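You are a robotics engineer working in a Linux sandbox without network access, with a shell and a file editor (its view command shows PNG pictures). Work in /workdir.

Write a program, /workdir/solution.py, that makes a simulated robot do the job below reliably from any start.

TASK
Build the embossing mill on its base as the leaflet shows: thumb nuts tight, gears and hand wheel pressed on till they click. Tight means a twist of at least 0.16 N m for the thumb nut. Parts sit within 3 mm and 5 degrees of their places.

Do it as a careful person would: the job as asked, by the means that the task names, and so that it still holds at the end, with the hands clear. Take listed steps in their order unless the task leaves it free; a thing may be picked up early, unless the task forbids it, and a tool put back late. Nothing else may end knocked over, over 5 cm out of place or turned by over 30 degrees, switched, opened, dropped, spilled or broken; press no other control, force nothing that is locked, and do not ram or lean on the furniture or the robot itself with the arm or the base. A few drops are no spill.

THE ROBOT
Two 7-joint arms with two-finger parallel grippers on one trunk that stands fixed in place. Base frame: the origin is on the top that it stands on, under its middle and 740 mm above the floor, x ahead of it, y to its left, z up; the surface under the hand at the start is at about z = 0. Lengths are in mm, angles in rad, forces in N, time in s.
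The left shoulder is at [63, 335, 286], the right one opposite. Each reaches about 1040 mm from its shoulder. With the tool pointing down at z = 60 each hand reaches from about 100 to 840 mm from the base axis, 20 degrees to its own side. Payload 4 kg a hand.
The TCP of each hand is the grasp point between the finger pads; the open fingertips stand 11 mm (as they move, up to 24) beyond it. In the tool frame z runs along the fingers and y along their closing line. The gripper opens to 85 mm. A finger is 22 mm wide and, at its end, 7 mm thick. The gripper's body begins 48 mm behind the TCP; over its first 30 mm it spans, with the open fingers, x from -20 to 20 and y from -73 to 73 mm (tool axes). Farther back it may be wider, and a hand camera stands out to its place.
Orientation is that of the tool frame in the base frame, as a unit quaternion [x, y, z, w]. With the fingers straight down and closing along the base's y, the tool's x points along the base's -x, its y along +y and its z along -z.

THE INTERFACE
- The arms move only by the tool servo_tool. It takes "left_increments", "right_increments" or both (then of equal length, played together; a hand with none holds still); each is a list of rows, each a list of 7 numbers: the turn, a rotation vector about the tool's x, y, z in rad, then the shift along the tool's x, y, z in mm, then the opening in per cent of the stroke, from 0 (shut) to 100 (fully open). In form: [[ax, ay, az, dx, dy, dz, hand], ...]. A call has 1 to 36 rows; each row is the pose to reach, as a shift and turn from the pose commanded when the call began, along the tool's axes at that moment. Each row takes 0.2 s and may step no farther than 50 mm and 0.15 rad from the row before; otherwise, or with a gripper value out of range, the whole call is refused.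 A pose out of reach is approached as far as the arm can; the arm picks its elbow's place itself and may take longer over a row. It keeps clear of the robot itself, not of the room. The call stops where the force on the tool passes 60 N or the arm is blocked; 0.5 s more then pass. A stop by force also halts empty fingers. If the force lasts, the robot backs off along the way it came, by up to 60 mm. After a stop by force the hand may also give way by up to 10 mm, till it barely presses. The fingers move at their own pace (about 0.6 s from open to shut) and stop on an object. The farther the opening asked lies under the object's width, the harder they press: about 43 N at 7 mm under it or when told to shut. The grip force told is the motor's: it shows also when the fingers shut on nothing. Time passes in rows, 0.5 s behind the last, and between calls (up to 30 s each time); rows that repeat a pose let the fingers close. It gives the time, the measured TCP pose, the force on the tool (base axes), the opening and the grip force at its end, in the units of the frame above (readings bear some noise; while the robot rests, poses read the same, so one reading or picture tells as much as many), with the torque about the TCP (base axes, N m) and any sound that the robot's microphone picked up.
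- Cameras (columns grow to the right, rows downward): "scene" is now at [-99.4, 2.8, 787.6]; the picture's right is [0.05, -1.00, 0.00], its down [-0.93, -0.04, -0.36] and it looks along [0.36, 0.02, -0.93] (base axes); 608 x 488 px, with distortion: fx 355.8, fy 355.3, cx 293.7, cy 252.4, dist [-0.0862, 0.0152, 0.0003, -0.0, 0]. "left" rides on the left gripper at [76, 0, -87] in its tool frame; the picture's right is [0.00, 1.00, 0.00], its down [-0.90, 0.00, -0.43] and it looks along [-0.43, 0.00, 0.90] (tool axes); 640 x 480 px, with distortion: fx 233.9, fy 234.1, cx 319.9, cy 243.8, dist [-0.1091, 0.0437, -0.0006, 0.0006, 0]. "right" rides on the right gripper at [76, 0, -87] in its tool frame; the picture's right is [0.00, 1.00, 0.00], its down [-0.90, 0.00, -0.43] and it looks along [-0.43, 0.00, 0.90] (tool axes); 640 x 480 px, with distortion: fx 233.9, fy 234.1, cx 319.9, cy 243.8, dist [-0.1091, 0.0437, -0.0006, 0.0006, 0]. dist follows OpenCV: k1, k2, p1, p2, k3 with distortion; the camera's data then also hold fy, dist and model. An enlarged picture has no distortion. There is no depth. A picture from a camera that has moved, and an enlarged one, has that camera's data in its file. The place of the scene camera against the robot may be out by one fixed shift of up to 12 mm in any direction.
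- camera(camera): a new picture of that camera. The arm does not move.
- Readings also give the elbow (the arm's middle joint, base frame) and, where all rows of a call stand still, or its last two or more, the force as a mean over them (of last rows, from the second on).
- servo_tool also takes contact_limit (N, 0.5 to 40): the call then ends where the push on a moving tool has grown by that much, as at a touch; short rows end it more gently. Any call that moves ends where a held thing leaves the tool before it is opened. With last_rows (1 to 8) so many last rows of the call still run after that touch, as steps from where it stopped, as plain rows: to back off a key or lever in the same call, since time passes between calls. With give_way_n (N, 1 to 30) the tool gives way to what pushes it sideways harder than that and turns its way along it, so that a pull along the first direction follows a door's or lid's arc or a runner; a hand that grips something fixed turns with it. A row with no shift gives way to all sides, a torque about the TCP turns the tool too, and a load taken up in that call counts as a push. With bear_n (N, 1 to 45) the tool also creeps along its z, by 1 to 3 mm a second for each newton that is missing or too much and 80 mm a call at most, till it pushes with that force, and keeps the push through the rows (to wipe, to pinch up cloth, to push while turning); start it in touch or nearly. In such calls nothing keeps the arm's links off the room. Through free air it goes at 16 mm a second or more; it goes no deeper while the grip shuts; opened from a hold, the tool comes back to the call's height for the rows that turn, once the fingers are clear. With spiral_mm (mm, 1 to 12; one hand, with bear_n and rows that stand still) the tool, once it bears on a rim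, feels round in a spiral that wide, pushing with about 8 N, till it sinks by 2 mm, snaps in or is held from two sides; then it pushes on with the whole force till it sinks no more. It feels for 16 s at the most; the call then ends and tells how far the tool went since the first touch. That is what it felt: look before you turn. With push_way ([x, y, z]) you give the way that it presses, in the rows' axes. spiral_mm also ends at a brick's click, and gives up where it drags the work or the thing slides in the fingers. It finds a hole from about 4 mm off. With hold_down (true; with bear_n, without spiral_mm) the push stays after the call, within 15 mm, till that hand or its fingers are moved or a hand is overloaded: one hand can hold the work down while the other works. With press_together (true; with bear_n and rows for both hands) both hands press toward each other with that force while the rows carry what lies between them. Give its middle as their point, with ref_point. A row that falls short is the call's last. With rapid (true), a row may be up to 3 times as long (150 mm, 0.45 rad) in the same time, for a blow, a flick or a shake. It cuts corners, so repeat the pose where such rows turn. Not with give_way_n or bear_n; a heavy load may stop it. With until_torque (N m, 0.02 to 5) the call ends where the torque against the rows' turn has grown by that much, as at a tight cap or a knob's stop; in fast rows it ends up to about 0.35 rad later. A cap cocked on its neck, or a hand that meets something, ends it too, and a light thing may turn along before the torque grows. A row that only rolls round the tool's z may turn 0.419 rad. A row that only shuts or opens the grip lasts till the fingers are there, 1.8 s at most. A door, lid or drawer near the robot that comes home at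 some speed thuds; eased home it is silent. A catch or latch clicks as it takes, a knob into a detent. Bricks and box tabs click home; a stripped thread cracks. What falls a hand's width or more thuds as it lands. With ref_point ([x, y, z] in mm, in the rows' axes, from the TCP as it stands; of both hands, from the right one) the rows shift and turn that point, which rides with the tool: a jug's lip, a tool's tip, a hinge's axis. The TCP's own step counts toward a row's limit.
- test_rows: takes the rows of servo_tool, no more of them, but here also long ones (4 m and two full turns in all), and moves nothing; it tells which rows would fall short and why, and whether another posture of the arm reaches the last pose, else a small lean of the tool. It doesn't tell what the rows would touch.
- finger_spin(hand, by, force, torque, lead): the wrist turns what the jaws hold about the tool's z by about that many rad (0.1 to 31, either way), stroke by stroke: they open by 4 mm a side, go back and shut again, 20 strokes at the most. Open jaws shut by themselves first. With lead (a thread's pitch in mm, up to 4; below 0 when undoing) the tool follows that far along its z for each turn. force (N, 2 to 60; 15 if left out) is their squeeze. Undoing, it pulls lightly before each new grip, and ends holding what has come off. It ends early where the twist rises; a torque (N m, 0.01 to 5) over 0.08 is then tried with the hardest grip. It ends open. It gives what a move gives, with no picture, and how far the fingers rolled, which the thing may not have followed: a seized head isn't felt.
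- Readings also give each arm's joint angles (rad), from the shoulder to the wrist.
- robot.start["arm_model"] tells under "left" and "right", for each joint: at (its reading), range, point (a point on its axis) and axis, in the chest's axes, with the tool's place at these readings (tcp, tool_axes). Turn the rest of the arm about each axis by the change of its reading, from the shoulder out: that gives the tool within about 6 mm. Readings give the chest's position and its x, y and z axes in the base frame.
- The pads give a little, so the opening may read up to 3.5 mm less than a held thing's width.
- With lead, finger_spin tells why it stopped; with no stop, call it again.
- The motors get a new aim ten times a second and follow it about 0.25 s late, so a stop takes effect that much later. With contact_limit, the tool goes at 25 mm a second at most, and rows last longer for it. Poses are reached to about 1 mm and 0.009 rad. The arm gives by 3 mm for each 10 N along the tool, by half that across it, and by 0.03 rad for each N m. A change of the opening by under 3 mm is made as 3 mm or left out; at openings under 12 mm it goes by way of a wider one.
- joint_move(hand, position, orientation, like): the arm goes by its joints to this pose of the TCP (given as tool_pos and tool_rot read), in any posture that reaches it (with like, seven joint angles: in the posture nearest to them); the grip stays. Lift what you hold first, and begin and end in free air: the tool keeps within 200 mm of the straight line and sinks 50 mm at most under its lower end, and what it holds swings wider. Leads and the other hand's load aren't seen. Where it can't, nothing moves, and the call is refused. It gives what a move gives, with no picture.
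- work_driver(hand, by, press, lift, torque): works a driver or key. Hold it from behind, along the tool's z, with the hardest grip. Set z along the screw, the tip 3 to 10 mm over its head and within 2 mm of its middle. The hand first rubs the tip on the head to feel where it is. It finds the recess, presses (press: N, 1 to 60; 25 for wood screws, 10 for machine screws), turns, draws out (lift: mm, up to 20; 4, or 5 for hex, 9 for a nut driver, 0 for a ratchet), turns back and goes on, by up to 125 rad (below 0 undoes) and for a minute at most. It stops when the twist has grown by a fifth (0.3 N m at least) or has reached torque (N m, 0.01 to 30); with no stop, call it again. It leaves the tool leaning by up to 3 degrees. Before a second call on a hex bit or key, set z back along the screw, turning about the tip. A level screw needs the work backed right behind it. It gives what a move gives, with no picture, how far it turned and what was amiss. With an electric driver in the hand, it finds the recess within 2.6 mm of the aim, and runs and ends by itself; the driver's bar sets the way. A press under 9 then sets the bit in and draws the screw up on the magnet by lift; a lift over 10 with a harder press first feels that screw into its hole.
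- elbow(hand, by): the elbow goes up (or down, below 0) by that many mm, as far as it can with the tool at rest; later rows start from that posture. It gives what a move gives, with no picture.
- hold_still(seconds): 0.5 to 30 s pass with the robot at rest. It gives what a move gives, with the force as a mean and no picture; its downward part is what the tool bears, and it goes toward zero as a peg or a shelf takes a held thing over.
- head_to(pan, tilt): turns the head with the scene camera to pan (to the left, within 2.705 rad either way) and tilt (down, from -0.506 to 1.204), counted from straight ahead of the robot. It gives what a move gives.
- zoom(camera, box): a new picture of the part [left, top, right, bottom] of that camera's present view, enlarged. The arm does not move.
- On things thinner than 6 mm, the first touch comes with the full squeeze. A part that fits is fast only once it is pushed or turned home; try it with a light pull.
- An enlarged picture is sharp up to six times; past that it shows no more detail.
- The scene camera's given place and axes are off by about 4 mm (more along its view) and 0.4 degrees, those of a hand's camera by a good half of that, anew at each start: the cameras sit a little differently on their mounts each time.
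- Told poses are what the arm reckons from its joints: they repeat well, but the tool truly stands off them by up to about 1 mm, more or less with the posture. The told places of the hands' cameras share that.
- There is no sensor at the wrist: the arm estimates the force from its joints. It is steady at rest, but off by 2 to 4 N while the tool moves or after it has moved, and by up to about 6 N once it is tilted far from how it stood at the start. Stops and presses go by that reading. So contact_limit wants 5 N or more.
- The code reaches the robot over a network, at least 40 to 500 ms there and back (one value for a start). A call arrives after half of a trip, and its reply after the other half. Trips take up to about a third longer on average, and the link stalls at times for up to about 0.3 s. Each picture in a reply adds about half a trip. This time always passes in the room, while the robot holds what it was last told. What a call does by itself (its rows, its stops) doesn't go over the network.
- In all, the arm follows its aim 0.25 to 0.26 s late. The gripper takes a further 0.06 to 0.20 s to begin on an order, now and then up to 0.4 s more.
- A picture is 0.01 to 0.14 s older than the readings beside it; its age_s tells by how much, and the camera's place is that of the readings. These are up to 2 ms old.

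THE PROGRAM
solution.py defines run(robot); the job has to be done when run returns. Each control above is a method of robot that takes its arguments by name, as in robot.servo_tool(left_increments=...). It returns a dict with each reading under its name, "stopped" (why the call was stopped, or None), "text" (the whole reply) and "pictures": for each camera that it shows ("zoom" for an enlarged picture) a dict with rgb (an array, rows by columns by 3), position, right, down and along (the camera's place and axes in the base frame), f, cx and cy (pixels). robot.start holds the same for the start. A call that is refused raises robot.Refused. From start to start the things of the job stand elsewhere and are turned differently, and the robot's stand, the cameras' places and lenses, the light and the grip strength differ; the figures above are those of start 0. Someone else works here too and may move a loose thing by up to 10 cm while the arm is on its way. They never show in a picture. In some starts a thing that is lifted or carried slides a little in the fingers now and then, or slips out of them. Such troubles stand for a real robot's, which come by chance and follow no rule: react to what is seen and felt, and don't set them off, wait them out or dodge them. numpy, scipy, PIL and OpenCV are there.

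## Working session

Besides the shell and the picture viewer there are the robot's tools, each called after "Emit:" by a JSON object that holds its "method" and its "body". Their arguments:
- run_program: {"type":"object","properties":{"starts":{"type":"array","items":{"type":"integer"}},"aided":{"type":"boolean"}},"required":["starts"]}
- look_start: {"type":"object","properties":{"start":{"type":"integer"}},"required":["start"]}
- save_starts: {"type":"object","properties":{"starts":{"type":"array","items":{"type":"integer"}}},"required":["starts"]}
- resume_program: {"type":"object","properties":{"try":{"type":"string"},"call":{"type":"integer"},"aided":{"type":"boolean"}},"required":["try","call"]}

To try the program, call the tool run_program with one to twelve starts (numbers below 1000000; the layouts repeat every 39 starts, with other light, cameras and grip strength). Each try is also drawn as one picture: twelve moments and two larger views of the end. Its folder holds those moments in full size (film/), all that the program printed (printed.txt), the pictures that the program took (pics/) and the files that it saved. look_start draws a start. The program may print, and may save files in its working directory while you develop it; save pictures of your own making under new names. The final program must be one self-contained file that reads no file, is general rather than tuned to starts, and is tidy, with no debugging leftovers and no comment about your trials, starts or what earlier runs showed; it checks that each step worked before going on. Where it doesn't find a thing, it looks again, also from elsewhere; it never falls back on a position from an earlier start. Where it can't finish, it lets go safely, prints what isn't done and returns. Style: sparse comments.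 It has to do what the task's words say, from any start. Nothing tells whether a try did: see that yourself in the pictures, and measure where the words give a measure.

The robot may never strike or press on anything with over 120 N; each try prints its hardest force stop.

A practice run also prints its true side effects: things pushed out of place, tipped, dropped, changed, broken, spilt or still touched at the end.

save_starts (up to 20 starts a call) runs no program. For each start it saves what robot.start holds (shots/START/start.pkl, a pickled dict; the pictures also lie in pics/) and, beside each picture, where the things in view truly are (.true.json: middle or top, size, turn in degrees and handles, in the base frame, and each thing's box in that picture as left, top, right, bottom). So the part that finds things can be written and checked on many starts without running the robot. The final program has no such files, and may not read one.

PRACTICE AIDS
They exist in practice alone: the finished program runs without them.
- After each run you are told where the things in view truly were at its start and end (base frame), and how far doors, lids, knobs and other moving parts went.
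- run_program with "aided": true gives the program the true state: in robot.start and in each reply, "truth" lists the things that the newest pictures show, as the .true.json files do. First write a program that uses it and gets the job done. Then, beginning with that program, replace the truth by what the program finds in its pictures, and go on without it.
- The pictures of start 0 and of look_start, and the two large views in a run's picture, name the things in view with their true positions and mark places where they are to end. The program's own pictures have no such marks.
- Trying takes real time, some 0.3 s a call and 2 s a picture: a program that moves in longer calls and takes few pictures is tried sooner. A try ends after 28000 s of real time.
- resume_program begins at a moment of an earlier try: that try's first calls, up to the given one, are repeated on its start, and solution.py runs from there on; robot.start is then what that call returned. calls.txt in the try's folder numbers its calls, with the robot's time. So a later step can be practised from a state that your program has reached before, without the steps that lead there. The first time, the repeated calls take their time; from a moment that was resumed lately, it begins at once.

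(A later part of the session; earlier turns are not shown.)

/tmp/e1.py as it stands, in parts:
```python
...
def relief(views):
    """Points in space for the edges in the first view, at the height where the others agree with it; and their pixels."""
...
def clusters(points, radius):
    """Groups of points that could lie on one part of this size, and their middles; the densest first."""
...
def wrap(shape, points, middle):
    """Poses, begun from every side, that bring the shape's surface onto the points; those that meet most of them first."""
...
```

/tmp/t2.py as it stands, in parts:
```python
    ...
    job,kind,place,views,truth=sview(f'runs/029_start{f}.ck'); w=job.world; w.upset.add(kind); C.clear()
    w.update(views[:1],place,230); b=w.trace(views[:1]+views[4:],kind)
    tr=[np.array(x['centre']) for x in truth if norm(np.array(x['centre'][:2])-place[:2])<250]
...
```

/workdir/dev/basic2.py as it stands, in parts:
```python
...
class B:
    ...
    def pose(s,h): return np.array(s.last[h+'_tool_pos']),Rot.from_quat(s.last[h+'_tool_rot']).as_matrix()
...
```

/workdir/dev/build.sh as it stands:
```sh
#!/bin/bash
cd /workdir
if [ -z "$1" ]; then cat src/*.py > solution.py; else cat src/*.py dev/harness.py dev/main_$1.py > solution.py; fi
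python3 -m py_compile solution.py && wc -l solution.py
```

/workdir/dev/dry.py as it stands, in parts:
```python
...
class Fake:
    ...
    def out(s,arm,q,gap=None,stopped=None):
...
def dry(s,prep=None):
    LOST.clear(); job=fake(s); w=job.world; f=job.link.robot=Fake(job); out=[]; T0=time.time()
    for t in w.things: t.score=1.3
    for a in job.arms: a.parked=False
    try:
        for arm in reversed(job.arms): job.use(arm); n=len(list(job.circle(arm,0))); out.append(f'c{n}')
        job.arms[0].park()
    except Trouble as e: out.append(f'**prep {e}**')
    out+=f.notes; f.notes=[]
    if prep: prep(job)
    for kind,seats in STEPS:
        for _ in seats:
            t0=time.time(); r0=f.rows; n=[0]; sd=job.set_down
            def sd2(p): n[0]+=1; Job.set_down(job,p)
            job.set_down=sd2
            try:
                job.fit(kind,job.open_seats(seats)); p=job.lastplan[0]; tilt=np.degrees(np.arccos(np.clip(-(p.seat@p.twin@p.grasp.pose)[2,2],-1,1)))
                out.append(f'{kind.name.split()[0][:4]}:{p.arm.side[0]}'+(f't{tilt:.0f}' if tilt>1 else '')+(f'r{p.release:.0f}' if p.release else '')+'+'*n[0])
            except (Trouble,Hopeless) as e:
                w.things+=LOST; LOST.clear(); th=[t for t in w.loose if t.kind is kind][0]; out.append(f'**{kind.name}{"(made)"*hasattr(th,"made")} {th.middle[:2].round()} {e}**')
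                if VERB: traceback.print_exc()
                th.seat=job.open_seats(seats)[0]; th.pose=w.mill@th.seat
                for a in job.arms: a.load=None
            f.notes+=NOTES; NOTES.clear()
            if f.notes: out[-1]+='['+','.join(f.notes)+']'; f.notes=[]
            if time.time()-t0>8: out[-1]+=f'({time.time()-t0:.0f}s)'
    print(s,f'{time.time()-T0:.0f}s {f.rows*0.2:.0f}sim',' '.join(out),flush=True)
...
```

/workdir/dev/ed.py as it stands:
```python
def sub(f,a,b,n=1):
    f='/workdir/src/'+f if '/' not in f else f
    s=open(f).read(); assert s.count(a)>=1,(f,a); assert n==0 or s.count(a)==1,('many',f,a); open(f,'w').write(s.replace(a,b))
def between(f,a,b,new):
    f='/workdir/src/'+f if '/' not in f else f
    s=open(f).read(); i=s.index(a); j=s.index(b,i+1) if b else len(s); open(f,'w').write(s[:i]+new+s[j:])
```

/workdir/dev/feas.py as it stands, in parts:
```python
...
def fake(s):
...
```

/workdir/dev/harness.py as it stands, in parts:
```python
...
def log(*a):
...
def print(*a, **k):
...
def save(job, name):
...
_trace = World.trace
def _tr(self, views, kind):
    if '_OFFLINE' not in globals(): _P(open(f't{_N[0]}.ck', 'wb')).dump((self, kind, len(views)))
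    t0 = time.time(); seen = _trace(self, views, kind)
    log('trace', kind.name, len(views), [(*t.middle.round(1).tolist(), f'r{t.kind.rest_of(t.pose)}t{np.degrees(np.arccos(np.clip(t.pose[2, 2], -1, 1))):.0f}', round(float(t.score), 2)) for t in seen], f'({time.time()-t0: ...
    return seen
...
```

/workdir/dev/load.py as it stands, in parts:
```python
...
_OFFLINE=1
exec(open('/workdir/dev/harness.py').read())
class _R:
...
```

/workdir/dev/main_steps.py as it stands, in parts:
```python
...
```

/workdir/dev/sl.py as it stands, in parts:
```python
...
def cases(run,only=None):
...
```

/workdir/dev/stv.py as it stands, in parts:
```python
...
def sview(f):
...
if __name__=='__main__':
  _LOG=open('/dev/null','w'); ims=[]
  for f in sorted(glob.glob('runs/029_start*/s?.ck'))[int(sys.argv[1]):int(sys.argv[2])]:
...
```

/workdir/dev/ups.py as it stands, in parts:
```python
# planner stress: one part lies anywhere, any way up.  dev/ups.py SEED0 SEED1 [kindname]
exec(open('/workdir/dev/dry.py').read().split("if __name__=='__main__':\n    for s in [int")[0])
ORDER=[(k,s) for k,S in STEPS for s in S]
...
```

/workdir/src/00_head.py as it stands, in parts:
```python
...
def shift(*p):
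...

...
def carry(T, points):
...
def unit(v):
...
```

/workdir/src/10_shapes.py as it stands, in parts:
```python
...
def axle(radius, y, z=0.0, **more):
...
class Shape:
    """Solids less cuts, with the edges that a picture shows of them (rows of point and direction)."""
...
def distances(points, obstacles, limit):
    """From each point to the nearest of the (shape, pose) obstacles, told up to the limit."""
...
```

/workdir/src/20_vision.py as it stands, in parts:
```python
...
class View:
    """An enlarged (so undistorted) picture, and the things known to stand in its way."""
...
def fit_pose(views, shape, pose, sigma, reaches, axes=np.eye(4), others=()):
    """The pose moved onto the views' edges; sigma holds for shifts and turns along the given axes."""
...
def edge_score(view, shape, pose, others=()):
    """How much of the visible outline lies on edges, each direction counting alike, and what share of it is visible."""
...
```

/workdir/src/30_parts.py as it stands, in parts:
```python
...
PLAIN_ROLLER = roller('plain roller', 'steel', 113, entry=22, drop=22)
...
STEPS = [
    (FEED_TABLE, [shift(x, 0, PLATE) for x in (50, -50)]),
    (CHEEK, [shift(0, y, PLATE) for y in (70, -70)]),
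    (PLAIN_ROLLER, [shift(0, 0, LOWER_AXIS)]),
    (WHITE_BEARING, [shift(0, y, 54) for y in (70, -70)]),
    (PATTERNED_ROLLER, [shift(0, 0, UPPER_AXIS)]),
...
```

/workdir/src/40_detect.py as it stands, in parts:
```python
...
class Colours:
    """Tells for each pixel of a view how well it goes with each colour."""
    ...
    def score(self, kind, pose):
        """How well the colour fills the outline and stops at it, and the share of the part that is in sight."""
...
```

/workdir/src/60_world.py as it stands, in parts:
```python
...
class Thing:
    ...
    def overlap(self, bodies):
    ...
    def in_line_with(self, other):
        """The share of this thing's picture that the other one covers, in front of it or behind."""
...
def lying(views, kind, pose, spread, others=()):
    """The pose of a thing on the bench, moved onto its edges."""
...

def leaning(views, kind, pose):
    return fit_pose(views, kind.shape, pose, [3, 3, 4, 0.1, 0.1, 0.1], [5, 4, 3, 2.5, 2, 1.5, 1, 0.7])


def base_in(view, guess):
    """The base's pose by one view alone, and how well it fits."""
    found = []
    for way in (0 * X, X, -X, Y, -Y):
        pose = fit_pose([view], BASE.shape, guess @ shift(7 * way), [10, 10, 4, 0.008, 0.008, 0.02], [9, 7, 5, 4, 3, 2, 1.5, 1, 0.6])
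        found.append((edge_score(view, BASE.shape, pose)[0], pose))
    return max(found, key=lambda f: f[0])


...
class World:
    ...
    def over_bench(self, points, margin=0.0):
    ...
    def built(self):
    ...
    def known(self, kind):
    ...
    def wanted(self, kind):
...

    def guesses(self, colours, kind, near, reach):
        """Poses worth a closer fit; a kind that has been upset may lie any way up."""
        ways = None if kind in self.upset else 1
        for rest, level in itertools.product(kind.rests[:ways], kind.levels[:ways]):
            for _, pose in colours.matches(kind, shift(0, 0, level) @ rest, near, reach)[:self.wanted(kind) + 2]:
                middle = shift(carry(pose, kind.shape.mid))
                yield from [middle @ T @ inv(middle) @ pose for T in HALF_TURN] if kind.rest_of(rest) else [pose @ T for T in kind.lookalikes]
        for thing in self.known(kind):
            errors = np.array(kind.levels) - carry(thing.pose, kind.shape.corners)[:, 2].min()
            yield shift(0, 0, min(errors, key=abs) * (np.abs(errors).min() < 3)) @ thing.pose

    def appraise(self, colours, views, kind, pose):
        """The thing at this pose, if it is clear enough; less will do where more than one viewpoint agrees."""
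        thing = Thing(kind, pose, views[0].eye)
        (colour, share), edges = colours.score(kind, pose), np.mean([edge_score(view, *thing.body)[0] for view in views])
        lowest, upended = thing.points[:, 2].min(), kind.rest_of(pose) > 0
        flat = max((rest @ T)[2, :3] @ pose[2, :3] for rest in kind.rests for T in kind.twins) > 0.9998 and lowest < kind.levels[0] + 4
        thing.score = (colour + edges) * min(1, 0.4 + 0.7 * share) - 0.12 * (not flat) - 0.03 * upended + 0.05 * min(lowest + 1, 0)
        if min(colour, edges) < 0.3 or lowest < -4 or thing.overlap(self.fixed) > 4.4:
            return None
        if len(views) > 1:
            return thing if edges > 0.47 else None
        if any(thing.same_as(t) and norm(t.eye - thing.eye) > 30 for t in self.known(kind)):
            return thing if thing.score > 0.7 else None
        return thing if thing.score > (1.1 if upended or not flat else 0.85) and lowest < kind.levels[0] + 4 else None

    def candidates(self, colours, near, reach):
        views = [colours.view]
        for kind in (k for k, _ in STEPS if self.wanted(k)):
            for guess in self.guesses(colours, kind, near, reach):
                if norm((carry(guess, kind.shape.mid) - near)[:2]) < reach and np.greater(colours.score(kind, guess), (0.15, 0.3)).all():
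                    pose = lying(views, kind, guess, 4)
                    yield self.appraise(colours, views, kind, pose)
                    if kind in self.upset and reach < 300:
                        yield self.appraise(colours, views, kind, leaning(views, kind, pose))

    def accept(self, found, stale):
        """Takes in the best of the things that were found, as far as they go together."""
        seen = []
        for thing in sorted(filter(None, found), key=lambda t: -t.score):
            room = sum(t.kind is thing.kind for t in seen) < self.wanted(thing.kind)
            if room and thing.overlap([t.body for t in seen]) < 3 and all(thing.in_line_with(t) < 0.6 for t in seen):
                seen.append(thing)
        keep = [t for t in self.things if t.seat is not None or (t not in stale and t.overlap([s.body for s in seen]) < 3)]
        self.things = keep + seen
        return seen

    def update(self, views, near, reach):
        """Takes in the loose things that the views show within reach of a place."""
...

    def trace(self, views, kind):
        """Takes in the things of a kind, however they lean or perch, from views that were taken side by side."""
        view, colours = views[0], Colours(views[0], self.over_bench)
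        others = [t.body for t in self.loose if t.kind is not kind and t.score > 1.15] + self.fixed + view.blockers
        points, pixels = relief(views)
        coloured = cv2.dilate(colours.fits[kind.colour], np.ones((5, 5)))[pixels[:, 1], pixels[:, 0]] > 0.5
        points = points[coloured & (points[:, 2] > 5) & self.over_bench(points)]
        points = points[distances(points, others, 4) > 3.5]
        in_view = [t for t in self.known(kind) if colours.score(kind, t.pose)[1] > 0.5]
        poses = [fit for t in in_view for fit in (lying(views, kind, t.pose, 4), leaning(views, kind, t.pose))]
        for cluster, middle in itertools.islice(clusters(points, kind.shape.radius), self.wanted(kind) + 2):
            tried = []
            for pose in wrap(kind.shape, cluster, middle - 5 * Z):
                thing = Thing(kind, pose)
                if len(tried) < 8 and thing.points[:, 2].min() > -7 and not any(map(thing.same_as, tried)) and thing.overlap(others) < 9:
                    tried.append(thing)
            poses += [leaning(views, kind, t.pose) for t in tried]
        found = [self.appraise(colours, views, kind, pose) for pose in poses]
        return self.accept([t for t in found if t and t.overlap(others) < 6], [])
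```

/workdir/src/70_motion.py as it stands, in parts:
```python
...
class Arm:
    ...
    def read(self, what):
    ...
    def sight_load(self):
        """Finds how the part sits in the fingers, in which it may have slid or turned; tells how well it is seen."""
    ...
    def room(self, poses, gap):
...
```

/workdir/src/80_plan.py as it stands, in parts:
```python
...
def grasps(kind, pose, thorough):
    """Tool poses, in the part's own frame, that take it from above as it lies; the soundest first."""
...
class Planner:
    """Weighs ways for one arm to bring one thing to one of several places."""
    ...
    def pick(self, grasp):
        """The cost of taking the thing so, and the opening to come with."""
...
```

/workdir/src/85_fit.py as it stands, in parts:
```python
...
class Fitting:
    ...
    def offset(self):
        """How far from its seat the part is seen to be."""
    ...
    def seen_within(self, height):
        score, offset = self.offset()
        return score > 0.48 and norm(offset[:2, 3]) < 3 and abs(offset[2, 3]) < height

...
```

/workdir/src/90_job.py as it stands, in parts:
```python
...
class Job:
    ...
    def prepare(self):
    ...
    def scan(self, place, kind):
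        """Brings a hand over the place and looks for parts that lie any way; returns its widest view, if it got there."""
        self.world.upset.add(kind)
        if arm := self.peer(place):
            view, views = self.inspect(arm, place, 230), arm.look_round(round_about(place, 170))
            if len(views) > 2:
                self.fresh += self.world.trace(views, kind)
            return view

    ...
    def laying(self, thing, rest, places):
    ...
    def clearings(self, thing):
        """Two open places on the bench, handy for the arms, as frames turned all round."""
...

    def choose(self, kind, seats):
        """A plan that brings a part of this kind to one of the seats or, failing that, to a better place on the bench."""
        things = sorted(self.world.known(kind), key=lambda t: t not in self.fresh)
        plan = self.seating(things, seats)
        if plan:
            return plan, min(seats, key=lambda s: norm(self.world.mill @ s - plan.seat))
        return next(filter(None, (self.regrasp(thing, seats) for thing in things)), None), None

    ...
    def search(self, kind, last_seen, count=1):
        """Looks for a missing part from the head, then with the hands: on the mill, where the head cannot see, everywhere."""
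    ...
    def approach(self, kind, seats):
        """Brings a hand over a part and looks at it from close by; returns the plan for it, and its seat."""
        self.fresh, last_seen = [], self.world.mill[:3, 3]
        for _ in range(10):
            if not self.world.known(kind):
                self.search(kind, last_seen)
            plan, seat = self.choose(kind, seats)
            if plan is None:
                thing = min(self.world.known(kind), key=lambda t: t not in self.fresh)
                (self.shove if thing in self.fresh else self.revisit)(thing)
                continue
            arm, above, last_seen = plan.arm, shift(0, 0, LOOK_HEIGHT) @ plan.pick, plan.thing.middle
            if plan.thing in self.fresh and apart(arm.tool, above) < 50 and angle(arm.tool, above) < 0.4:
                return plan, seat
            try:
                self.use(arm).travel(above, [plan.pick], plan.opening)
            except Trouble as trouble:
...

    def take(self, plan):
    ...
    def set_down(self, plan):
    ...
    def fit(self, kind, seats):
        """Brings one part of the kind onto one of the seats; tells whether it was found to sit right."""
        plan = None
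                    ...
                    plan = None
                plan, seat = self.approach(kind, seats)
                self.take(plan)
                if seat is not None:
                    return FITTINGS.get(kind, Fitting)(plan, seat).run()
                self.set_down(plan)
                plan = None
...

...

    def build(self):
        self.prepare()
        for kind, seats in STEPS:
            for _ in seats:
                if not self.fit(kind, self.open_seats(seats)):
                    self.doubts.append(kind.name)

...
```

View /workdir/view/a.jpg

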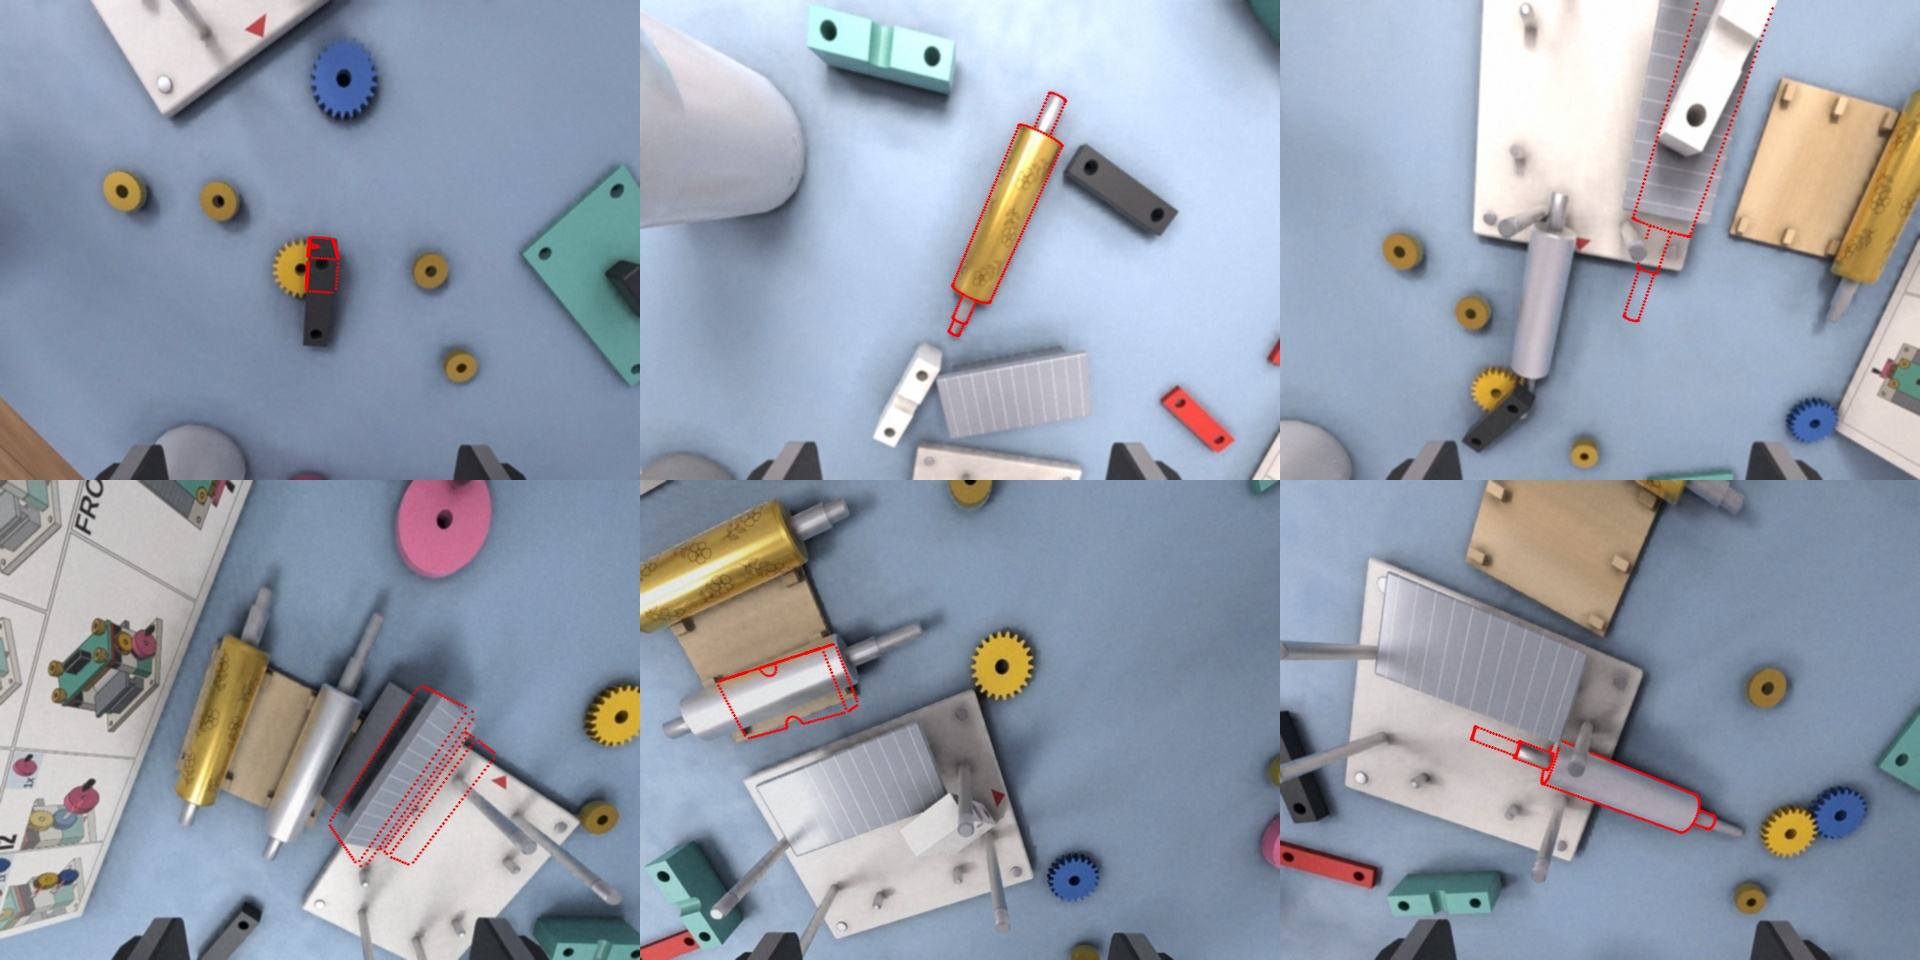

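```bash
cd /workdir && cat > /tmp/t3.py <<'EOF'
__name__='x'
exec(open('/workdir/dev/stv.py').read())
_LOG=open('/dev/null','w')
for f in ['3/s6','31/s2','32/s4','8/s1','28/s0','31/s0','3/s1']:
    job,kind,place,views,truth=sview(f'runs/029_start{f}.ck'); w=job.world; w.upset.add(kind)
    w.update(views[:1],place,230); V=views[:1]+views[4:]
    print(f,truth[:1])
    for t in w.loose:
      if 'roller' in t.kind.name and norm((t.middle-place)[:2])<200:
        end=113 if t.kind is PLAIN_ROLLER else 95; res=[]
        for r,L,J in itertools.product((15.3,15.8,16.3),(57,58,59,60),(83,)):
            S=Shape([axle(r,L),axle(6,(L,J)),axle(6,(-J,-L)),axle(4.5,(-end,-J))])
            T=fit_pose(V,S,t.pose,[3,3,4,.1,.1,.1],[5,4,3,2,1.5,1,.7]); res.append((np.mean([edge_score(v,S,T)[0] for v in V]),r,L,J,T[2,3]))
        res.sort(reverse=True); print('   ',t.kind.name,t.pose[2,3].round(1),[np.round(x,2).tolist() for x in res[:3]],[np.round(x,2).tolist() for x in res if x[1:3]==(16.3,59)])
EOF
OMP_NUM_THREADS=1 python3 /tmp/t3.py | cut -c1-250
```

```text
3/s6 [{'name': 'patterned roller', 'centre': [252.0, 307.0, 16.0], 'size': [31.0, 31.0, 177.0], 'yaw': -13.0, 'tilt': 90, 'foot_top_z': [-3.0, 35.0]}]
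    patterned roller 21.8 [[0.63, 15.3, 59.0, 83.0, 13.58], [0.62, 15.3, 58.0, 83.0, 15.92], [0.6, 15.8, 59.0, 83.0, 11.98]] [[0.43, 16.3, 59.0, 83.0, 17.71]]
31/s2 [{'name': 'patterned roller', 'centre': [235.0, 109.0, 16.0], 'size': [31.0, 31.0, 177.0], 'yaw': -2.0, 'tilt': 90, 'foot_top_z': [-5.0, 37.0]}]
    patterned roller 16.0 [[0.57, 15.3, 58.0, 83.0, 13.86], [0.56, 15.3, 57.0, 83.0, 15.2], [0.54, 15.8, 58.0, 83.0, 11.78]] [[0.4, 16.3, 59.0, 83.0, 17.62]]
32/s4 [{'name': 'patterned roller', 'centre': [78.0, -2.0, 16.0], 'size': [31.0, 31.0, 177.0], 'yaw': -26.0, 'tilt': 90, 'foot_top_z': [-2.0, 34.0]}]
    plain roller 129.5 [[0.21, 16.3, 60.0, 83.0, 128.08], [0.21, 16.3, 59.0, 83.0, 128.35], [0.19, 15.8, 60.0, 83.0, 128.55]] [[0.21, 16.3, 59.0, 83.0, 128.35]]
    patterned roller 15.5 [[0.65, 15.8, 60.0, 83.0, 16.8], [0.64, 15.8, 59.0, 83.0, 16.85], [0.64, 16.3, 60.0, 83.0, 16.8]] [[0.63, 16.3, 59.0, 83.0, 16.81]]
    plain roller 21.4 [[0.66, 15.8, 59.0, 83.0, 21.52], [0.65, 16.3, 59.0, 83.0, 20.82], [0.65, 15.8, 58.0, 83.0, 23.01]] [[0.65, 16.3, 59.0, 83.0, 20.82]]
8/s1 [{'name': 'white bearing', 'centre': [231.0, 554.0, 20.0], 'size': [20.0, 84.0, 40.0], 'yaw': -174.0, 'tilt': 0, 'foot_top_z': [0.0, 40.0]}]
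    patterned roller 21.5 [[0.65, 15.8, 60.0, 83.0, 22.97], [0.64, 15.8, 57.0, 83.0, 22.72], [0.63, 15.8, 59.0, 83.0, 23.12]] [[0.6, 16.3, 59.0, 83.0, 18.86]]
28/s0 [{'name': 'feed table', 'centre': [666.0, 413.0, 28.0], 'size': [114.0, 54.0, 55.0], 'yaw': -79.0, 'tilt': 0, 'foot_top_z': [0.0, 55.0]}]
    plain roller 21.3 [[0.63, 16.3, 58.0, 83.0, 21.92], [0.62, 15.8, 58.0, 83.0, 23.18], [0.61, 16.3, 59.0, 83.0, 20.39]] [[0.61, 16.3, 59.0, 83.0, 20.39]]
    patterned roller 21.4 [[0.63, 15.3, 59.0, 83.0, 17.49], [0.61, 15.8, 59.0, 83.0, 15.79], [0.61, 15.3, 60.0, 83.0, 16.86]] [[0.51, 16.3, 59.0, 83.0, 17.54]]
31/s0 [{'name': 'black bearing', 'centre': [364.0, -213.0, 17.0], 'size': [20.0, 84.0, 18.0], 'yaw': -16.0, 'tilt': 12, 'foot_top_z': [0.0, 35.0]}]
    patterned roller 21.3 [[0.62, 15.8, 59.0, 83.0, 18.59], [0.6, 15.3, 59.0, 83.0, 20.7], [0.6, 15.3, 58.0, 83.0, 22.14]] [[0.58, 16.3, 59.0, 83.0, 18.22]]
    plain roller 21.3 [[0.63, 16.3, 59.0, 83.0, 20.86], [0.63, 16.3, 58.0, 83.0, 22.18], [0.63, 16.3, 60.0, 83.0, 21.97]] [[0.63, 16.3, 59.0, 83.0, 20.86]]
3/s1 [{'name': 'white bearing', 'centre': [238.0, 273.0, 20.0], 'size': [20.0, 84.0, 40.0], 'yaw': -82.0, 'tilt': 0, 'foot_top_z': [0.0, 40.0]}]
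    plain roller 21.4 [[0.57, 15.8, 58.0, 83.0, 23.14], [0.57, 15.3, 59.0, 83.0, 20.81], [0.56, 16.3, 58.0, 83.0, 21.95]] [[0.5, 16.3, 59.0, 83.0, 18.82]]
    patterned roller 21.7 [[0.61, 16.3, 58.0, 83.0, 22.94], [0.59, 15.8, 58.0, 83.0, 22.7], [0.57, 16.3, 57.0, 83.0, 23.25]] [[0.55, 16.3, 59.0, 83.0, 23.31]]
```

```bash
cd /workdir && for s in 4 5 6 7 9 2; do awk '/=====/{on=($0~/roller/)} on&&/sight_load|offset|advance/' runs/027_start$s/log.txt | sed 's/np.float64//g; s/array//g; s/  */ /g' | cut -c1-150 | cut -d']' -f2- | head -9; done | head -45; cat dev/sl.py
```

```text
 sight_load 0.64 moved [-0.47 0.25 -1.2 ] [-0.15 -0.31 0.37] at [-0.47 0.24 16.53]
 sight_load 0.65 moved [0.24 0.2 0.24] [-0.01 0.03 -0.04] at [-0.23 0.44 16.77]
 advance (True, ((21.890102795450755), 24.5, 4, 8), 'part', ([-0.44, -0.11, 21.81, -0.2 , -0.04, -0.14])) (1.1s)
 advance (True, ((21.890102795450755), 24.5, 45, 15), 'part', ([-0.44, -0.11, 21.81, -0.2 , -0.04, -0.14])) (0.0s)
 offset ('plain roller', 0.65, ([ 0.38, 0.37, -0.84, 0.35, 0. , -0.41])) (1.0s)
 sight_load 0.59 moved [ 0.08 -0.5 0.37] [-0.27 -0.6 0.17] at [ 0.08 -0.5 14.08]
 sight_load 0.67 moved [0.06 0.16 0.33] [ 0.03 -0.12 -0.14] at [ 0.13 -0.35 14.41]
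 advance (True, (0.4, 5.5, 4, 8), 'part', ([-0. , -0.87, -0.37, -0.18, 0.32, 0. ])) (2.6s)
 advance (True, (0.4, 5.5, 45, 15), 'part', ([-0. , -0.87, -0.37, -0.18, 0.32, 0. ])) (0.0s)
 sight_load 0.72 moved [-0.03 -0.28 -0.2 ] [ 0.2 -0.1 -0.14] at [ 0.18 -0.27 19.18]
 sight_load 0.73 moved [-1.34 -0.22 -0.08] [0. 1.31 0.11] at [-1.16 -0.49 19.1 ]
 advance (True, ((22.087674258112116), (24.587674258112116), 4, 8), 'part', ([-0.01, -0.02, 21.85, 0.03, 0.1 , 0.05])) (1.1s)
 advance (True, ((22.087674258112116), 24.5, 45, 15), 'part', ([-0.01, -0.02, 21.85, 0.03, 0.1 , 0.05])) (0.0s)
 offset ('plain roller', 0.7, ([-0.53, 0.41, -2.82, 1.29, 0. , -0.18])) (1.2s)
 sight_load 0.6 moved [ 3.87 -0.58 -3.19] [ 0.17 -3.02 0.26] at [ 3.87 -0.58 14.52]
 sight_load 0.59 moved [ 0.09 0.03 -2.27] [ 0.01 2.97 -0.2 ] at [ 3.96 -0.55 12.24]
 advance (True, (0.4, 5.5, 4, 8), 'part', ([ 0.59, -0.08, 0.94, -0.35, -0.02, -0.21])) (2.2s)
 advance (True, (0.4, 5.5, 45, 15), 'part', ([ 0.59, -0.08, 0.94, -0.35, -0.02, -0.21])) (0.0s)
 sight_load 0.57 moved [ 0.91 -0.13 -2.92] [0.01 0.13 0.07] at [ 0.91 -0.13 18.34]
 sight_load 0.67 moved [ 0.01 -0.09 3.88] [ 0.02 -0.91 -0.02] at [ 0.91 -0.22 22.22]
 advance (True, ((17.286176968468855), 24.5, 4, 8), 'part', ([ 0.02, -0.05, 17.27, 0.18, 0.29, -0.49])) (2.0s)
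 advance (True, ((17.286176968468855), 24.5, 45, 15), 'part', ([ 0.02, -0.05, 17.27, 0.18, 0.29, -0.49])) (0.0s)
 offset ('plain roller', 0.68, ([ 0.26, 1.38, -3.15, 0.8 , -0.01, 0.34])) (1.0s)
 sight_load 0.57 moved [ 3.32 -0.16 -5.1 ] [ 0.27 -1.08 0.08] at [ 3.43 -0.16 14.29]
 sight_load 0.58 moved [ 0.02 -0.17 0.48] [-0. 0.04 -0.01] at [ 3.45 -0.34 14.77]
 advance (True, (0.4, 5.5, 4, 8), 'part', ([ 0.38, -0.02, 0.6 , -0.11, 0.05, -0.11])) (3.2s)
 advance (True, (0.4, 5.5, 45, 15), 'part', ([ 0.38, -0.02, 0.6 , -0.11, 0.05, -0.11])) (0.0s)
 sight_load 0.57 moved [ 0.59 1.3 -1.94] [-0.22 0.52 0.06] at [ 0.59 1.27 19.26]
 sight_load 0.59 moved [ 0.02 -0.33 0.27] [ 0.03 -0.3 -0.1 ] at [ 0.61 0.95 19.53]
 advance (True, ((18.387945664727766), 24.5, 4, 8), 'part', ([-0.01, -0.63, 17.96, 0.06, -0.05, 0.11])) (2.6s)
 advance (True, ((18.387945664727766), 24.5, 45, 15), 'part', ([-0.01, -0.63, 17.96, 0.06, -0.05, 0.11])) (0.0s)
 offset ('plain roller', 0.44, ([-0.14, 0.12, 8.16, -1.41, -0.01, -0.17])) (1.3s)
 sight_load 0.57 moved [ 0.1 -0.13 -0.42] [ 0.11 -1.67 0.61] at [ 0.1 -0.13 13.43]
 sight_load 0.71 moved [-0.16 -0.16 0.13] [-0.03 -0.05 0.23] at [-0.06 -0.29 13.57]
 advance (True, (0.4, 5.5, 4, 8), 'part', ([ 0.11, 3.33, -0.08, -2.03, -0.47, -1.87])) (32.9s)
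 advance (True, (0.4, 5.5, 45, 15), 'part', ([ 0.11, 3.33, -0.08, -2.03, -0.47, -1.87])) (0.0s)
 sight_load 0.62 moved [0.59 0.53 0. ] [-0.18 -0.21 0.31] at [ 0.59 0.53 21.21]
 sight_load 0.65 moved [ 1.86 -0.02 0.34] [ 0. -0.66 -0.14] at [ 2.44 0.51 21.55]
 advance (True, ((18.304757927772172), 24.5, 4, 8), 'part', ([-0.37, -0.19, 17.84, -0.11, 0.12, 0.04])) (1.8s)
 advance (True, ((18.304757927772172), 24.5, 45, 15), 'part', ([-0.37, -0.19, 17.84, -0.11, 0.12, 0.04])) (0.0s)
 offset ('plain roller', 0.68, ([ 0.73, 1.57, -3.24, 1.29, -0. , 0.12])) (1.5s)
 sight_load 0.57 moved [ 0.8 0.11 -2.05] [-0.11 0.19 0.19] at [ 0.8 0.11 11.67]
 sight_load 0.65 moved [-0.2 0.56 2.65] [-0.04 -2.27 -0.09] at [ 0.61 0.67 14.32]
 advance (True, (0.4, 5.5, 4, 8), 'part', ([-0.46, -0.02, 0.66, 0.21, 0.12, -0.01])) (3.0s)
 advance (True, (0.4, 5.5, 45, 15), 'part', ([-0.46, -0.02, 0.66, 0.21, 0.12, -0.01])) (0.0s)
# replay sight_load on saved zooms: dev/sl.py RUN[:n,n..] ...
exec(open('/workdir/dev/load.py').read())
import re
KINDS={k.name:k for k,_ in STEPS}
def cases(run,only=None):
    d=sorted(glob.glob('/workdir/runs/'+run+('' if '_' in run else '*')))[-1]; ck='prepared'; plan=None
    for l in open(d+'/log.txt'):
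        m=re.search(r'CKPT (\w+)',l)
        if m: ck=m[1]
        m=re.search(r"choose \('([a-z ]+)', '(\w+)'.*?'grasp', array\((\[.*?\])\)",l)
        if m: plan=m[1],m[2],np.array(eval(m[3]))
        if '] sight_load' in l:
            n=int(l[1:].split()[0])
            if only and n not in only: continue
            job=restore(f'{d}/{ck}.ck'); arm=[a for a in job.arms if a.side==plan[1]][0]; p=zpic(d,n); job.link.readings.update(p['readings'])
            kind=KINDS[plan[0]]; g=shift(plan[2][:3])@turn(np.radians(plan[2][3:])); arm.held=inv(g); arm.load=Thing(kind,arm.tool@arm.held)
            yield d,n,job,arm,p,l
if __name__=='__main__':
    ims=[]
    for a in sys.argv[1:]:
        run,_,ns=a.partition(':')
        for d,n,job,arm,p,l in cases(run,ns and [int(x) for x in ns.split(',')]):
            V=[]
            def view(points=None,blockers=(),carrier=None): V.append(View(p,arm.camera.correction,blockers)); return V[-1]
            arm.camera.view=view; _N[0]=n; t=time.time(); r=arm.sight_load()
            im=draw(V[0],[arm.load.body],1); cv2.putText(im,f'{run} {n} {r:.2f} {time.time()-t:.1f}s',(5,22),0,.7,(0,0,255),2); ims.append(im)
    cv2.imwrite('/workdir/view/a.jpg',mont(ims[:9],3),[1,90])
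```

```bash
cd /workdir && cat > /tmp/t4.py <<'EOF'
__name__='x'
exec(open('/workdir/dev/sl.py').read())
_LOG=open('/dev/null','w')
import re
for s in (0,1,2,4,5,6,7,9,10,17):
    run=f'027_start{s}'; ns=[]; on=False
    for l in open(f'runs/{run}/log.txt'):
        if '=====' in l: on='roller' in l; first=True
        if on and first and '] sight_load' in l: ns.append(int(l[1:].split()[0])); first=False
    if not ns: continue
    for d,n,job,arm,p,l in cases(run,ns):
        arm.camera.view=lambda points=None,blockers=(),carrier=None: View(p,arm.camera.correction,blockers)
        k=arm.load.kind; end=113 if k is PLAIN_ROLLER else 95; h=arm.held; out=[]
        for r,L in ((15.5,58.6),(15.8,59),(16.3,59),(16.8,59)):
            k.detail=Shape([axle(r,L),axle(6,(L,83)),axle(6,(-83,-L)),axle(4.5,(-end,-83))]); arm.held=h
            sc=arm.sight_load(); out.append(f'{sc:.2f}{(arm.held-h)[:3,3].round(1)}')
        print(s,k.name[:5],*out,flush=True)
EOF
OMP_NUM_THREADS=1 python3 /tmp/t4.py | sed 's/  */ /g'
```

```text
0 plain 0.51[ 2.5 -0.9 -4.8] 0.56[ 0.4 -1. -1.8] 0.65[ 0.4 -1.1 -0.9] 0.61[-0.1 -1.1 0.6]
0 patte 0.57[ 3.3 -0.4 2.4] 0.54[ 3.1 -0.7 0.2] 0.56[ 3.1 -0.6 -3.1] 0.61[ 3.1 -0.3 -2.6]
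1 plain 0.52[ 1.9 0.9 -5.1] 0.57[ 0.9 1.1 -4.1] 0.62[-0.2 1.1 -1.7] 0.62[-0.7 1.2 -0.2]
1 patte 0.52[-0.2 0. -2.3] 0.52[ 0.3 -0.1 -0.8] 0.58[ 0.2 -0.5 -0.3] 0.58[-0. -0.6 1.1]
2 plain 0.49[ 3.5 -1.2 -5.1] 0.61[-0.1 -1.1 -2.3] 0.67[-1.6 -1.2 0.3] 0.64[-1.7 -1.3 1.2]
2 patte 0.53[ 0.2 -0.5 2.6] 0.58[ 0.1 -0.9 -2.4] 0.58[ 0.4 -0.9 -4.9] 0.57[ 0.2 -0.7 -1.7]
4 plain 0.52[ 2.3 0.2 -5.5] 0.58[ 0.1 0.2 -2.7] 0.64[-0.5 0.3 -1.3] 0.63[-0.6 0.5 -0.6]
4 patte 0.53[-2.3 -0.2 -2. ] 0.55[ 0.4 -0.3 -0.7] 0.58[ 0.3 -0.6 0. ] 0.57[ 0.1 -0.8 1.1]
5 plain 0.62[-0.5 0.2 -1.7] 0.67[ 0.1 -0. -0.9] 0.72[-0. -0.4 -0.2] 0.64[-0.1 -0.8 0.3]
5 patte 0.54[ 4.2 0.4 -3.7] 0.55[ 4.9 -0.3 -6.1] 0.59[ 4. -0.6 -3.1] 0.62[ 3.9 -0.6 -2.2]
6 plain 0.47[ 2.8 -0.2 -7.5] 0.50[ 2.2 -0.2 -5.5] 0.57[ 0.9 -0.2 -2.9] 0.58[ 0.5 -0.1 -0.6]
6 patte 0.55[ 3.4 0.1 -8.4] 0.54[ 3. 0. -7.4] 0.56[ 3.4 -0.2 -5.1] 0.59[ 2.9 -0.2 -3.1]
7 plain 0.48[ 3.3 1.3 -6.1] 0.53[ 1.7 1.4 -4.1] 0.59[ 0.8 1.5 -2.1] 0.58[ 0.3 1.4 -0.6]
7 patte 0.51[-0. 0.3 -0.3] 0.53[-0. 0.5 -0.4] 0.54[-0. -0.2 -0. ] 0.59[-0. 0.1 0.7]
9 plain 0.49[ 3.4 0.5 -4.9] 0.53[ 1.4 0.4 -2.1] 0.60[ 0.6 0.5 -0.2] 0.59[0.3 0.7 3.1]
9 patte 0.55[0.9 0.7 4.9] 0.56[0.7 0.4 0.3] 0.58[ 0.8 0.3 -2.1] 0.57[1. 0.3 0.5]
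10 plain 0.50[ 4.5 -0.3 -5.3] 0.53[ 1. -0.3 -2.8] 0.59[ 0.5 -0.3 -1.1] 0.56[ 0.1 -0.3 2.4]
10 patte 0.56[ 1.4 -0.9 0.9] 0.60[ 1.3 -0.9 1.1] 0.62[ 1.2 -0.9 -1.2] 0.61[ 1.3 -0.7 1.9]
17 plain 0.48[ 2.3 0.8 -5.5] 0.50[ 0.9 0.8 -3.6] 0.56[ 0.4 1. -2.4] 0.54[-0.1 1.1 1. ]
17 patte 0.51[ 3.8 0.5 -4.1] 0.54[ 3.7 0.5 -3.7] 0.52[ 3.5 0.6 -6. ] 0.53[ 3.8 0.6 -3.3]
```

```bash
cd /workdir && cat > /tmp/e3.py <<'EOF'
exec(open('/workdir/dev/ed.py').read())
f='60_world.py'
between(f,'def leaning(','def base_in','''def leaning(views, kind, pose):
    """The same for a thing that may be tilted or propped up."""
    pose = fit_pose(views, kind.shape, pose, [3, 3, 4, 0.1, 0.1, 0.1], [5, 4, 3, 2.5, 2, 1.5, 1, 0.7])
    sunk = -carry(pose, kind.shape.corners)[:, 2].min()
    return lying(views, kind, shift(0, 0, sunk) @ pose, 2) if sunk > 2 else pose


''')
sub(f,'''            yield shift(0, 0, min(errors, key=abs) * (np.abs(errors).min() < 3)) @ thing.pose
''','''            yield from (shift(0, 0, min(errors, key=abs) * (np.abs(errors).min() < 3)) @ thing.pose @ T for T in kind.lookalikes)
''')
sub(f,'''        for thing in self.known(kind):
            errors''','''        for thing in self.known(kind):
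            errors''')
between(f,'    def guesses(self','        ways = None','''    def guesses(self, colours, kind, near, reach):
        """Poses worth a closer fit."""
        return [pose for pose in self.placings(colours, kind, near, reach) if norm((carry(pose, kind.shape.mid) - near)[:2]) < reach
                and np.greater(colours.score(kind, pose), (0.15, 0.3)).all()]

    def placings(self, colours, kind, near, reach):
        """Where the part's colour shows, and where it was before; a kind that has been upset may lie any way up."""
''')
between(f,'''            for guess in self.guesses(colours, kind, near, reach):''','    def accept','''            for guess in self.guesses(colours, kind, near, reach):
                pose = lying(views, kind, guess, 4)
                yield self.appraise(colours, views, kind, pose)
                if kind in self.upset and reach < 300:
                    yield self.appraise(colours, views, kind, leaning(views, kind, pose))

''')
between(f,'    def trace(self',None,'''    def trace(self, views, kind, near, reach):
        """Takes in the things of a kind, however they lean or perch, from views that were taken side by side."""
        view, colours = views[0], Colours(views[0], self.over_bench)
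        others = [t.body for t in self.loose if t.kind is not kind and t.score > 1.15] + self.fixed + view.blockers
        points, pixels = relief(views)
        coloured = cv2.dilate(colours.fits[kind.colour], np.ones((5, 5)))[pixels[:, 1], pixels[:, 0]] > 0.5
        points = points[coloured & (points[:, 2] > 5) & self.over_bench(points)]
        points = points[distances(points, others, 4) > 3.5]
        guesses = self.guesses(colours, kind, near, reach)
        starts = [shift(unit(view.eye - pose[:3, 3]) * 8) @ pose for pose in guesses]
        for cluster, middle in itertools.islice(clusters(points, kind.shape.radius), self.wanted(kind) + 2):
            tried = []
            for pose in wrap(kind.shape, cluster, middle - 5 * Z):
                thing = Thing(kind, pose)
                if len(tried) < 8 and thing.points[:, 2].min() > -7 and not any(map(thing.same_as, tried)) and thing.overlap(others) < 9:
                    tried.append(thing)
            starts += [t.pose @ T for t in tried for T in kind.lookalikes[:1 if kind.round else 2]]
        poses = [lying(views, kind, pose, 4) for pose in guesses] + [leaning(views, kind, pose) for pose in starts]
        found = [t for t in (self.appraise(colours, views, kind, pose) for pose in poses) if t and t.overlap(others) < 6]
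        return self.accept(found, [t for t in self.known(kind) if any(t.in_line_with(other) > 0.3 for other in found)])
''')
sub(f,'edges > 0.47','edges > 0.42')
sub('85_fit.py',"abs(offset[2, 3]) < height","-5 < offset[2, 3] < height")
sub('90_job.py',"self.world.trace(views, kind)","self.world.trace(views, kind, place, 200)")
h='/workdir/dev/harness.py'
sub(h,"def _tr(self, views, kind):","def _tr(self, views, kind, *a):"); sub(h,"_trace(self, views, kind)","_trace(self, views, kind, *a)"); sub(h,"(self, kind, len(views))","(self, kind, len(views), a)")
sub('/workdir/dev/stv.py',"views[4:],kind)","views[4:],kind,place,200)"); sub('/tmp/t2.py',"views[4:],kind)","views[4:],kind,place,200)")
EOF
python3 /tmp/e3.py; export OMP_NUM_THREADS=1; (python3 dev/stv.py 0 18 a > /tmp/a.txt 2>&1 &  python3 dev/stv.py 18 40 b > /tmp/b.txt 2>&1; wait); cat /tmp/a.txt /tmp/b.txt | sed "s/['\"]//g; s/  */ /g; s/ORD.*ST//" | cut -c1-200
```

```text
12/s0.ck blue gear 5+10s  [[181. 189. 13.] s1.49 t13 e-1]
12/s1.ck thumb nut 7+9s  [[371. 167. 22.] s1.52 t1 e2]
12/s2.ck pressure pad 6+9s  [[377. 231. 44.] s1.62 t177 e1]
12/s4.ck black bearing 9+20s  [[134. 227. 8.] s1.49 t0 e1, [257. 264. 8.] s1.42 t180 e2]
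12/s5.ck side cheek 7+15s  [[ 380. -157. 38.] s1.62 t0 e1]
12/s6.ck patterned roller 6+16s  [[286. -40. 16.] s1.26 t1 e11]
20/s1.ck plain roller 8+23s  [[296. -15. 23.] s0.98 t48 e1]
20/s4.ck thumb nut 9+16s  [[ 238. -146. 9.] s1.51 t2 e1, [507. -58. 11.] s1.40 t49 e1]
20/s6.ck yellow gear 4+8s  [[ 340. -180. 20.] s1.45 t3 e-1]
27/s2.ck patterned roller 4+13s  [[ 357. -145. 18.] s1.11 t102 e5]
27/s3.ck top bridge 2+9s  [[257. 151. 22.] s1.44 t9 e2]
27/s5.ck hand wheel 3+9s  [[ 220. -229. 15.] s1.34 t145 e-1]
28/s0.ck feed table 10+18s  []
28/s1.ck white bearing 9+18s  [[340. -72. 20.] s1.63 t0 e1]
28/s3.ck top bridge 4+7s  [[ 217. -189. 35.] s1.49 t0 e1]
29/s0.ck plain roller 4+11s  []
29/s1.ck white bearing 5+12s  [[295. 120. 34.] s1.47 t176 e-1]
29/s4.ck patterned roller 3+19s  [[ 8. 151. 16.] s0.85 t73 e-1]
29/s5.ck yellow gear 4+10s  [[414. -72. 18.] s1.34 t38 e-1]
29/s6.ck top bridge 2+7s  [[ 318. -376. 26.] s1.45 t13 e-1]
3/s0.ck black bearing 6+13s  [[ 248. -240. 10.] s1.27 t0 e10]
3/s1.ck white bearing 8+18s  [[351. 29. 90.] s1.32 t1 e2]
3/s2.ck plain roller 6+22s  []
3/s6.ck patterned roller 4+10s  [[251. 303. 19.] s1.08 t1 e5]
31/s0.ck black bearing 9+20s  [[ 364. -213. 17.] s1.05 t11 e1]
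31/s1.ck yellow gear 6+4s  []
31/s2.ck patterned roller 6+10s  [[233. 108. 15.] s1.12 t125 e2]
31/s4.ck thumb nut 6+14s  [[433. 79. 9.] s1.63 t180 e1, [ 277. -201. 9.] s1.45 t0 e1, [237. 67. 20.] s0.72 t25 e197]
31/s5.ck blue gear 5+9s  [[ 347. -249. 26.] s1.63 t11 e-1]
31/s6.ck pressure pad 5+8s  [[411. 116. 4.] s1.75 t179 e-1]
32/s1.ck black bearing 8+19s  [[293. 17. 23.] s1.18 t1 e1]
32/s3.ck blue gear 5+7s  [[134. 45. 6.] s1.42 t0 e-1]
32/s4.ck patterned roller 6+10s  [[82. 7. 16.] s1.36 t0 e10]
32/s5.ck pressure pad 6+13s  [[ 35. 109. 4.] s1.61 t0 e2, [141. 109. 43.] s1.49 t4 e2]
8/s1.ck white bearing 8+20s  []
```

```bash
cd /workdir && cat > /tmp/e4.py <<'EOF'
exec(open('/workdir/dev/ed.py').read())
sub('60_world.py',"- 0.12 * (not flat) - 0.03","- 0.12 * (not flat) / len(views) - 0.03")
f='90_job.py'
sub(f,'''    def choose(self, kind, seats):
        """A plan that brings a part of this kind to one of the seats or, failing that, to a better place on the bench."""
''','''    def hemmed_in(self, kind):
        """The parts of a kind that lie so near the mill that no hand could take them once the steps before theirs are done."""
        world, now = self.world, self.world.things
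        earlier = dict(itertools.takewhile(lambda step: step[0] is not kind, STEPS))
        near = [t for t in world.known(kind) if distances(t.points, world.built[:1], 80).min() < 80]
        world.things = [t for t in now if t.kind not in earlier] + [Thing(k, world.mill @ seat) for k in earlier for seat in earlier[k]]
        planners = {thing: [Planner(arm, thing) for arm in self.arms] for thing in near}
        world.things = now
        return [t for t in near if all(p.pick(grasp)[0] == np.inf for grasp in grasps(kind, t.pose, False) for p in planners[t])]

    def choose(self, kind, seats):
        """A plan that brings a part of this kind to one of the seats or, failing that, to a better place on the bench."""
        if not seats:
            return next(filter(None, (self.laying(thing, 0, self.clearings(thing)) for thing in self.hemmed_in(kind))), None), None
''')
sub(f,'''            if not self.world.known(kind):
                self.search(kind, last_seen)
            plan, seat = self.choose(kind, seats)
            if plan is None:
''','''            if seats and not self.world.known(kind):
                self.search(kind, last_seen)
            plan, seat = self.choose(kind, seats)
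            if plan is None and not seats:
                return None, None
            if plan is None:
''')
sub(f,'''        """Brings one part of the kind onto one of the seats; tells whether it was found to sit right."""''',
'''        """Brings one part of the kind onto one of the seats, and tells whether it sits right; without seats, only makes room."""''')
sub(f,'''                plan, seat = self.approach(kind, seats)
                self.take(plan)
''','''                plan, seat = self.approach(kind, seats)
                if plan is None:
                    return True
                self.take(plan)
''')
sub(f,'''        self.prepare()
        for kind, seats in STEPS:
''','''        self.prepare()
        self.make_way()
        for kind, seats in STEPS:
''')
sub(f,'''    def build(self):''','''    def make_way(self):
        for kind, _ in STEPS[1:]:
            self.fit(kind, [])

    def build(self):''')
sub('/workdir/dev/main_steps.py',"        n = 0\n","""        if not cfg.get('from'): log('===== 0 way'); _CMD.update(cfg=cfg, step=0, drops=0); job.make_way(); save(job, 'p0')
        n = 0
""")
sub('/workdir/dev/dry.py',"    if prep: prep(job)\n","""    if prep: prep(job)
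    t0=time.time(); job.set_down=lambda p:(out.append('EARLY '+p.thing.kind.name),Job.set_down(job,p)); job.make_way(); out.append(f'way{time.time()-t0:.0f}s')
""")
EOF
python3 /tmp/e4.py; cat > /tmp/t5.py <<'EOF'
exec(open('/workdir/dev/feas.py').read().split("if __name__")[0])
for s in range(39):
    job=fake(s); t=time.time()
    print(s,[(x.kind.name,x.middle[:2].round().tolist()) for k,_ in STEPS[1:] for x in job.hemmed_in(k)],f'{time.time()-t:.0f}s',end='; ',flush=True)
EOF
export OMP_NUM_THREADS=1; (python3 /tmp/t5.py > /tmp/a.txt 2>&1 &  python3 dev/dry.py 19 30 > /tmp/b.txt 2>&1; wait); cat /tmp/a.txt /tmp/b.txt
```

```text
0 [] 1s; 1 [] 5s; 2 [] 7s; 3 [] 1s; 4 [] 1s; 5 [] 1s; 6 [] 1s; 7 [] 2s; 8 [] 0s; 9 [] 0s; 10 [] 1s; 11 [] 10s; 12 [] 1s; 13 [] 1s; 14 [] 3s; 15 [] 1s; 16 [('thumb nut', [268.0, -201.0])] 10s; 17 [] 1s; 18 [('side cheek', [199.0, -180.0])] 3s; 19 [('black bearing', [113.0, -59.0])] 9s; 20 [] 3s; 21 [] 3s; 22 [] 0s; 23 [] 0s; 24 [] 2s; 25 [] 10s; 26 [] 3s; 27 [] 3s; 28 [] 1s; 29 [] 0s; 30 [('side cheek', [291.0, -80.0]), ('black bearing', [173.0, -180.0])] 6s; 31 [] 11s; 32 [] 1s; 33 [('side cheek', [96.0, 45.0])] 4s; 34 [] 3s; 35 [] 4s; 36 [] 0s; 37 [] 3s; 38 [] 2s; 19 110s 482sim c4 c4 EARLY black bearing way12s feed:l feed:l side:r side:lt53r7 plai:lr18(10s) whit:r whit:rt10 patt:r blac:rr10 blac:lr10 pres:l pres:l top:r thum:r thum:rt10(13s) thum:lt29(14s) thum:lt20 yell:rt77(11s) blue:rt69(10s) hand:rt65
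30 85s 465sim c4 c4 EARLY side cheek EARLY black bearing way18s feed:l feed:l side:l side:r plai:rr21 whit:r whit:rt10 patt:r blac:rr10 blac:lr10 pres:l pres:l top:r thum:r(8s) thum:rt37(10s) thum:rt10 thum:rt20 yell:rt90 blue:rt73(9s) hand:rt73
```

```bash
cd /workdir && python3 - <<'EOF'
exec(open('/workdir/dev/ed.py').read())
sub('90_job.py','''            self.fit(kind, [])
''','''            with contextlib.suppress(Hopeless):
                self.fit(kind, [])
''')
EOF
echo "dict(drop=0, cap=260, tcap=2400, total=8400)" > dev/cfg.txt && dev/build.sh steps && cp -r src bak/src_030
```

```text
2279 solution.py
```

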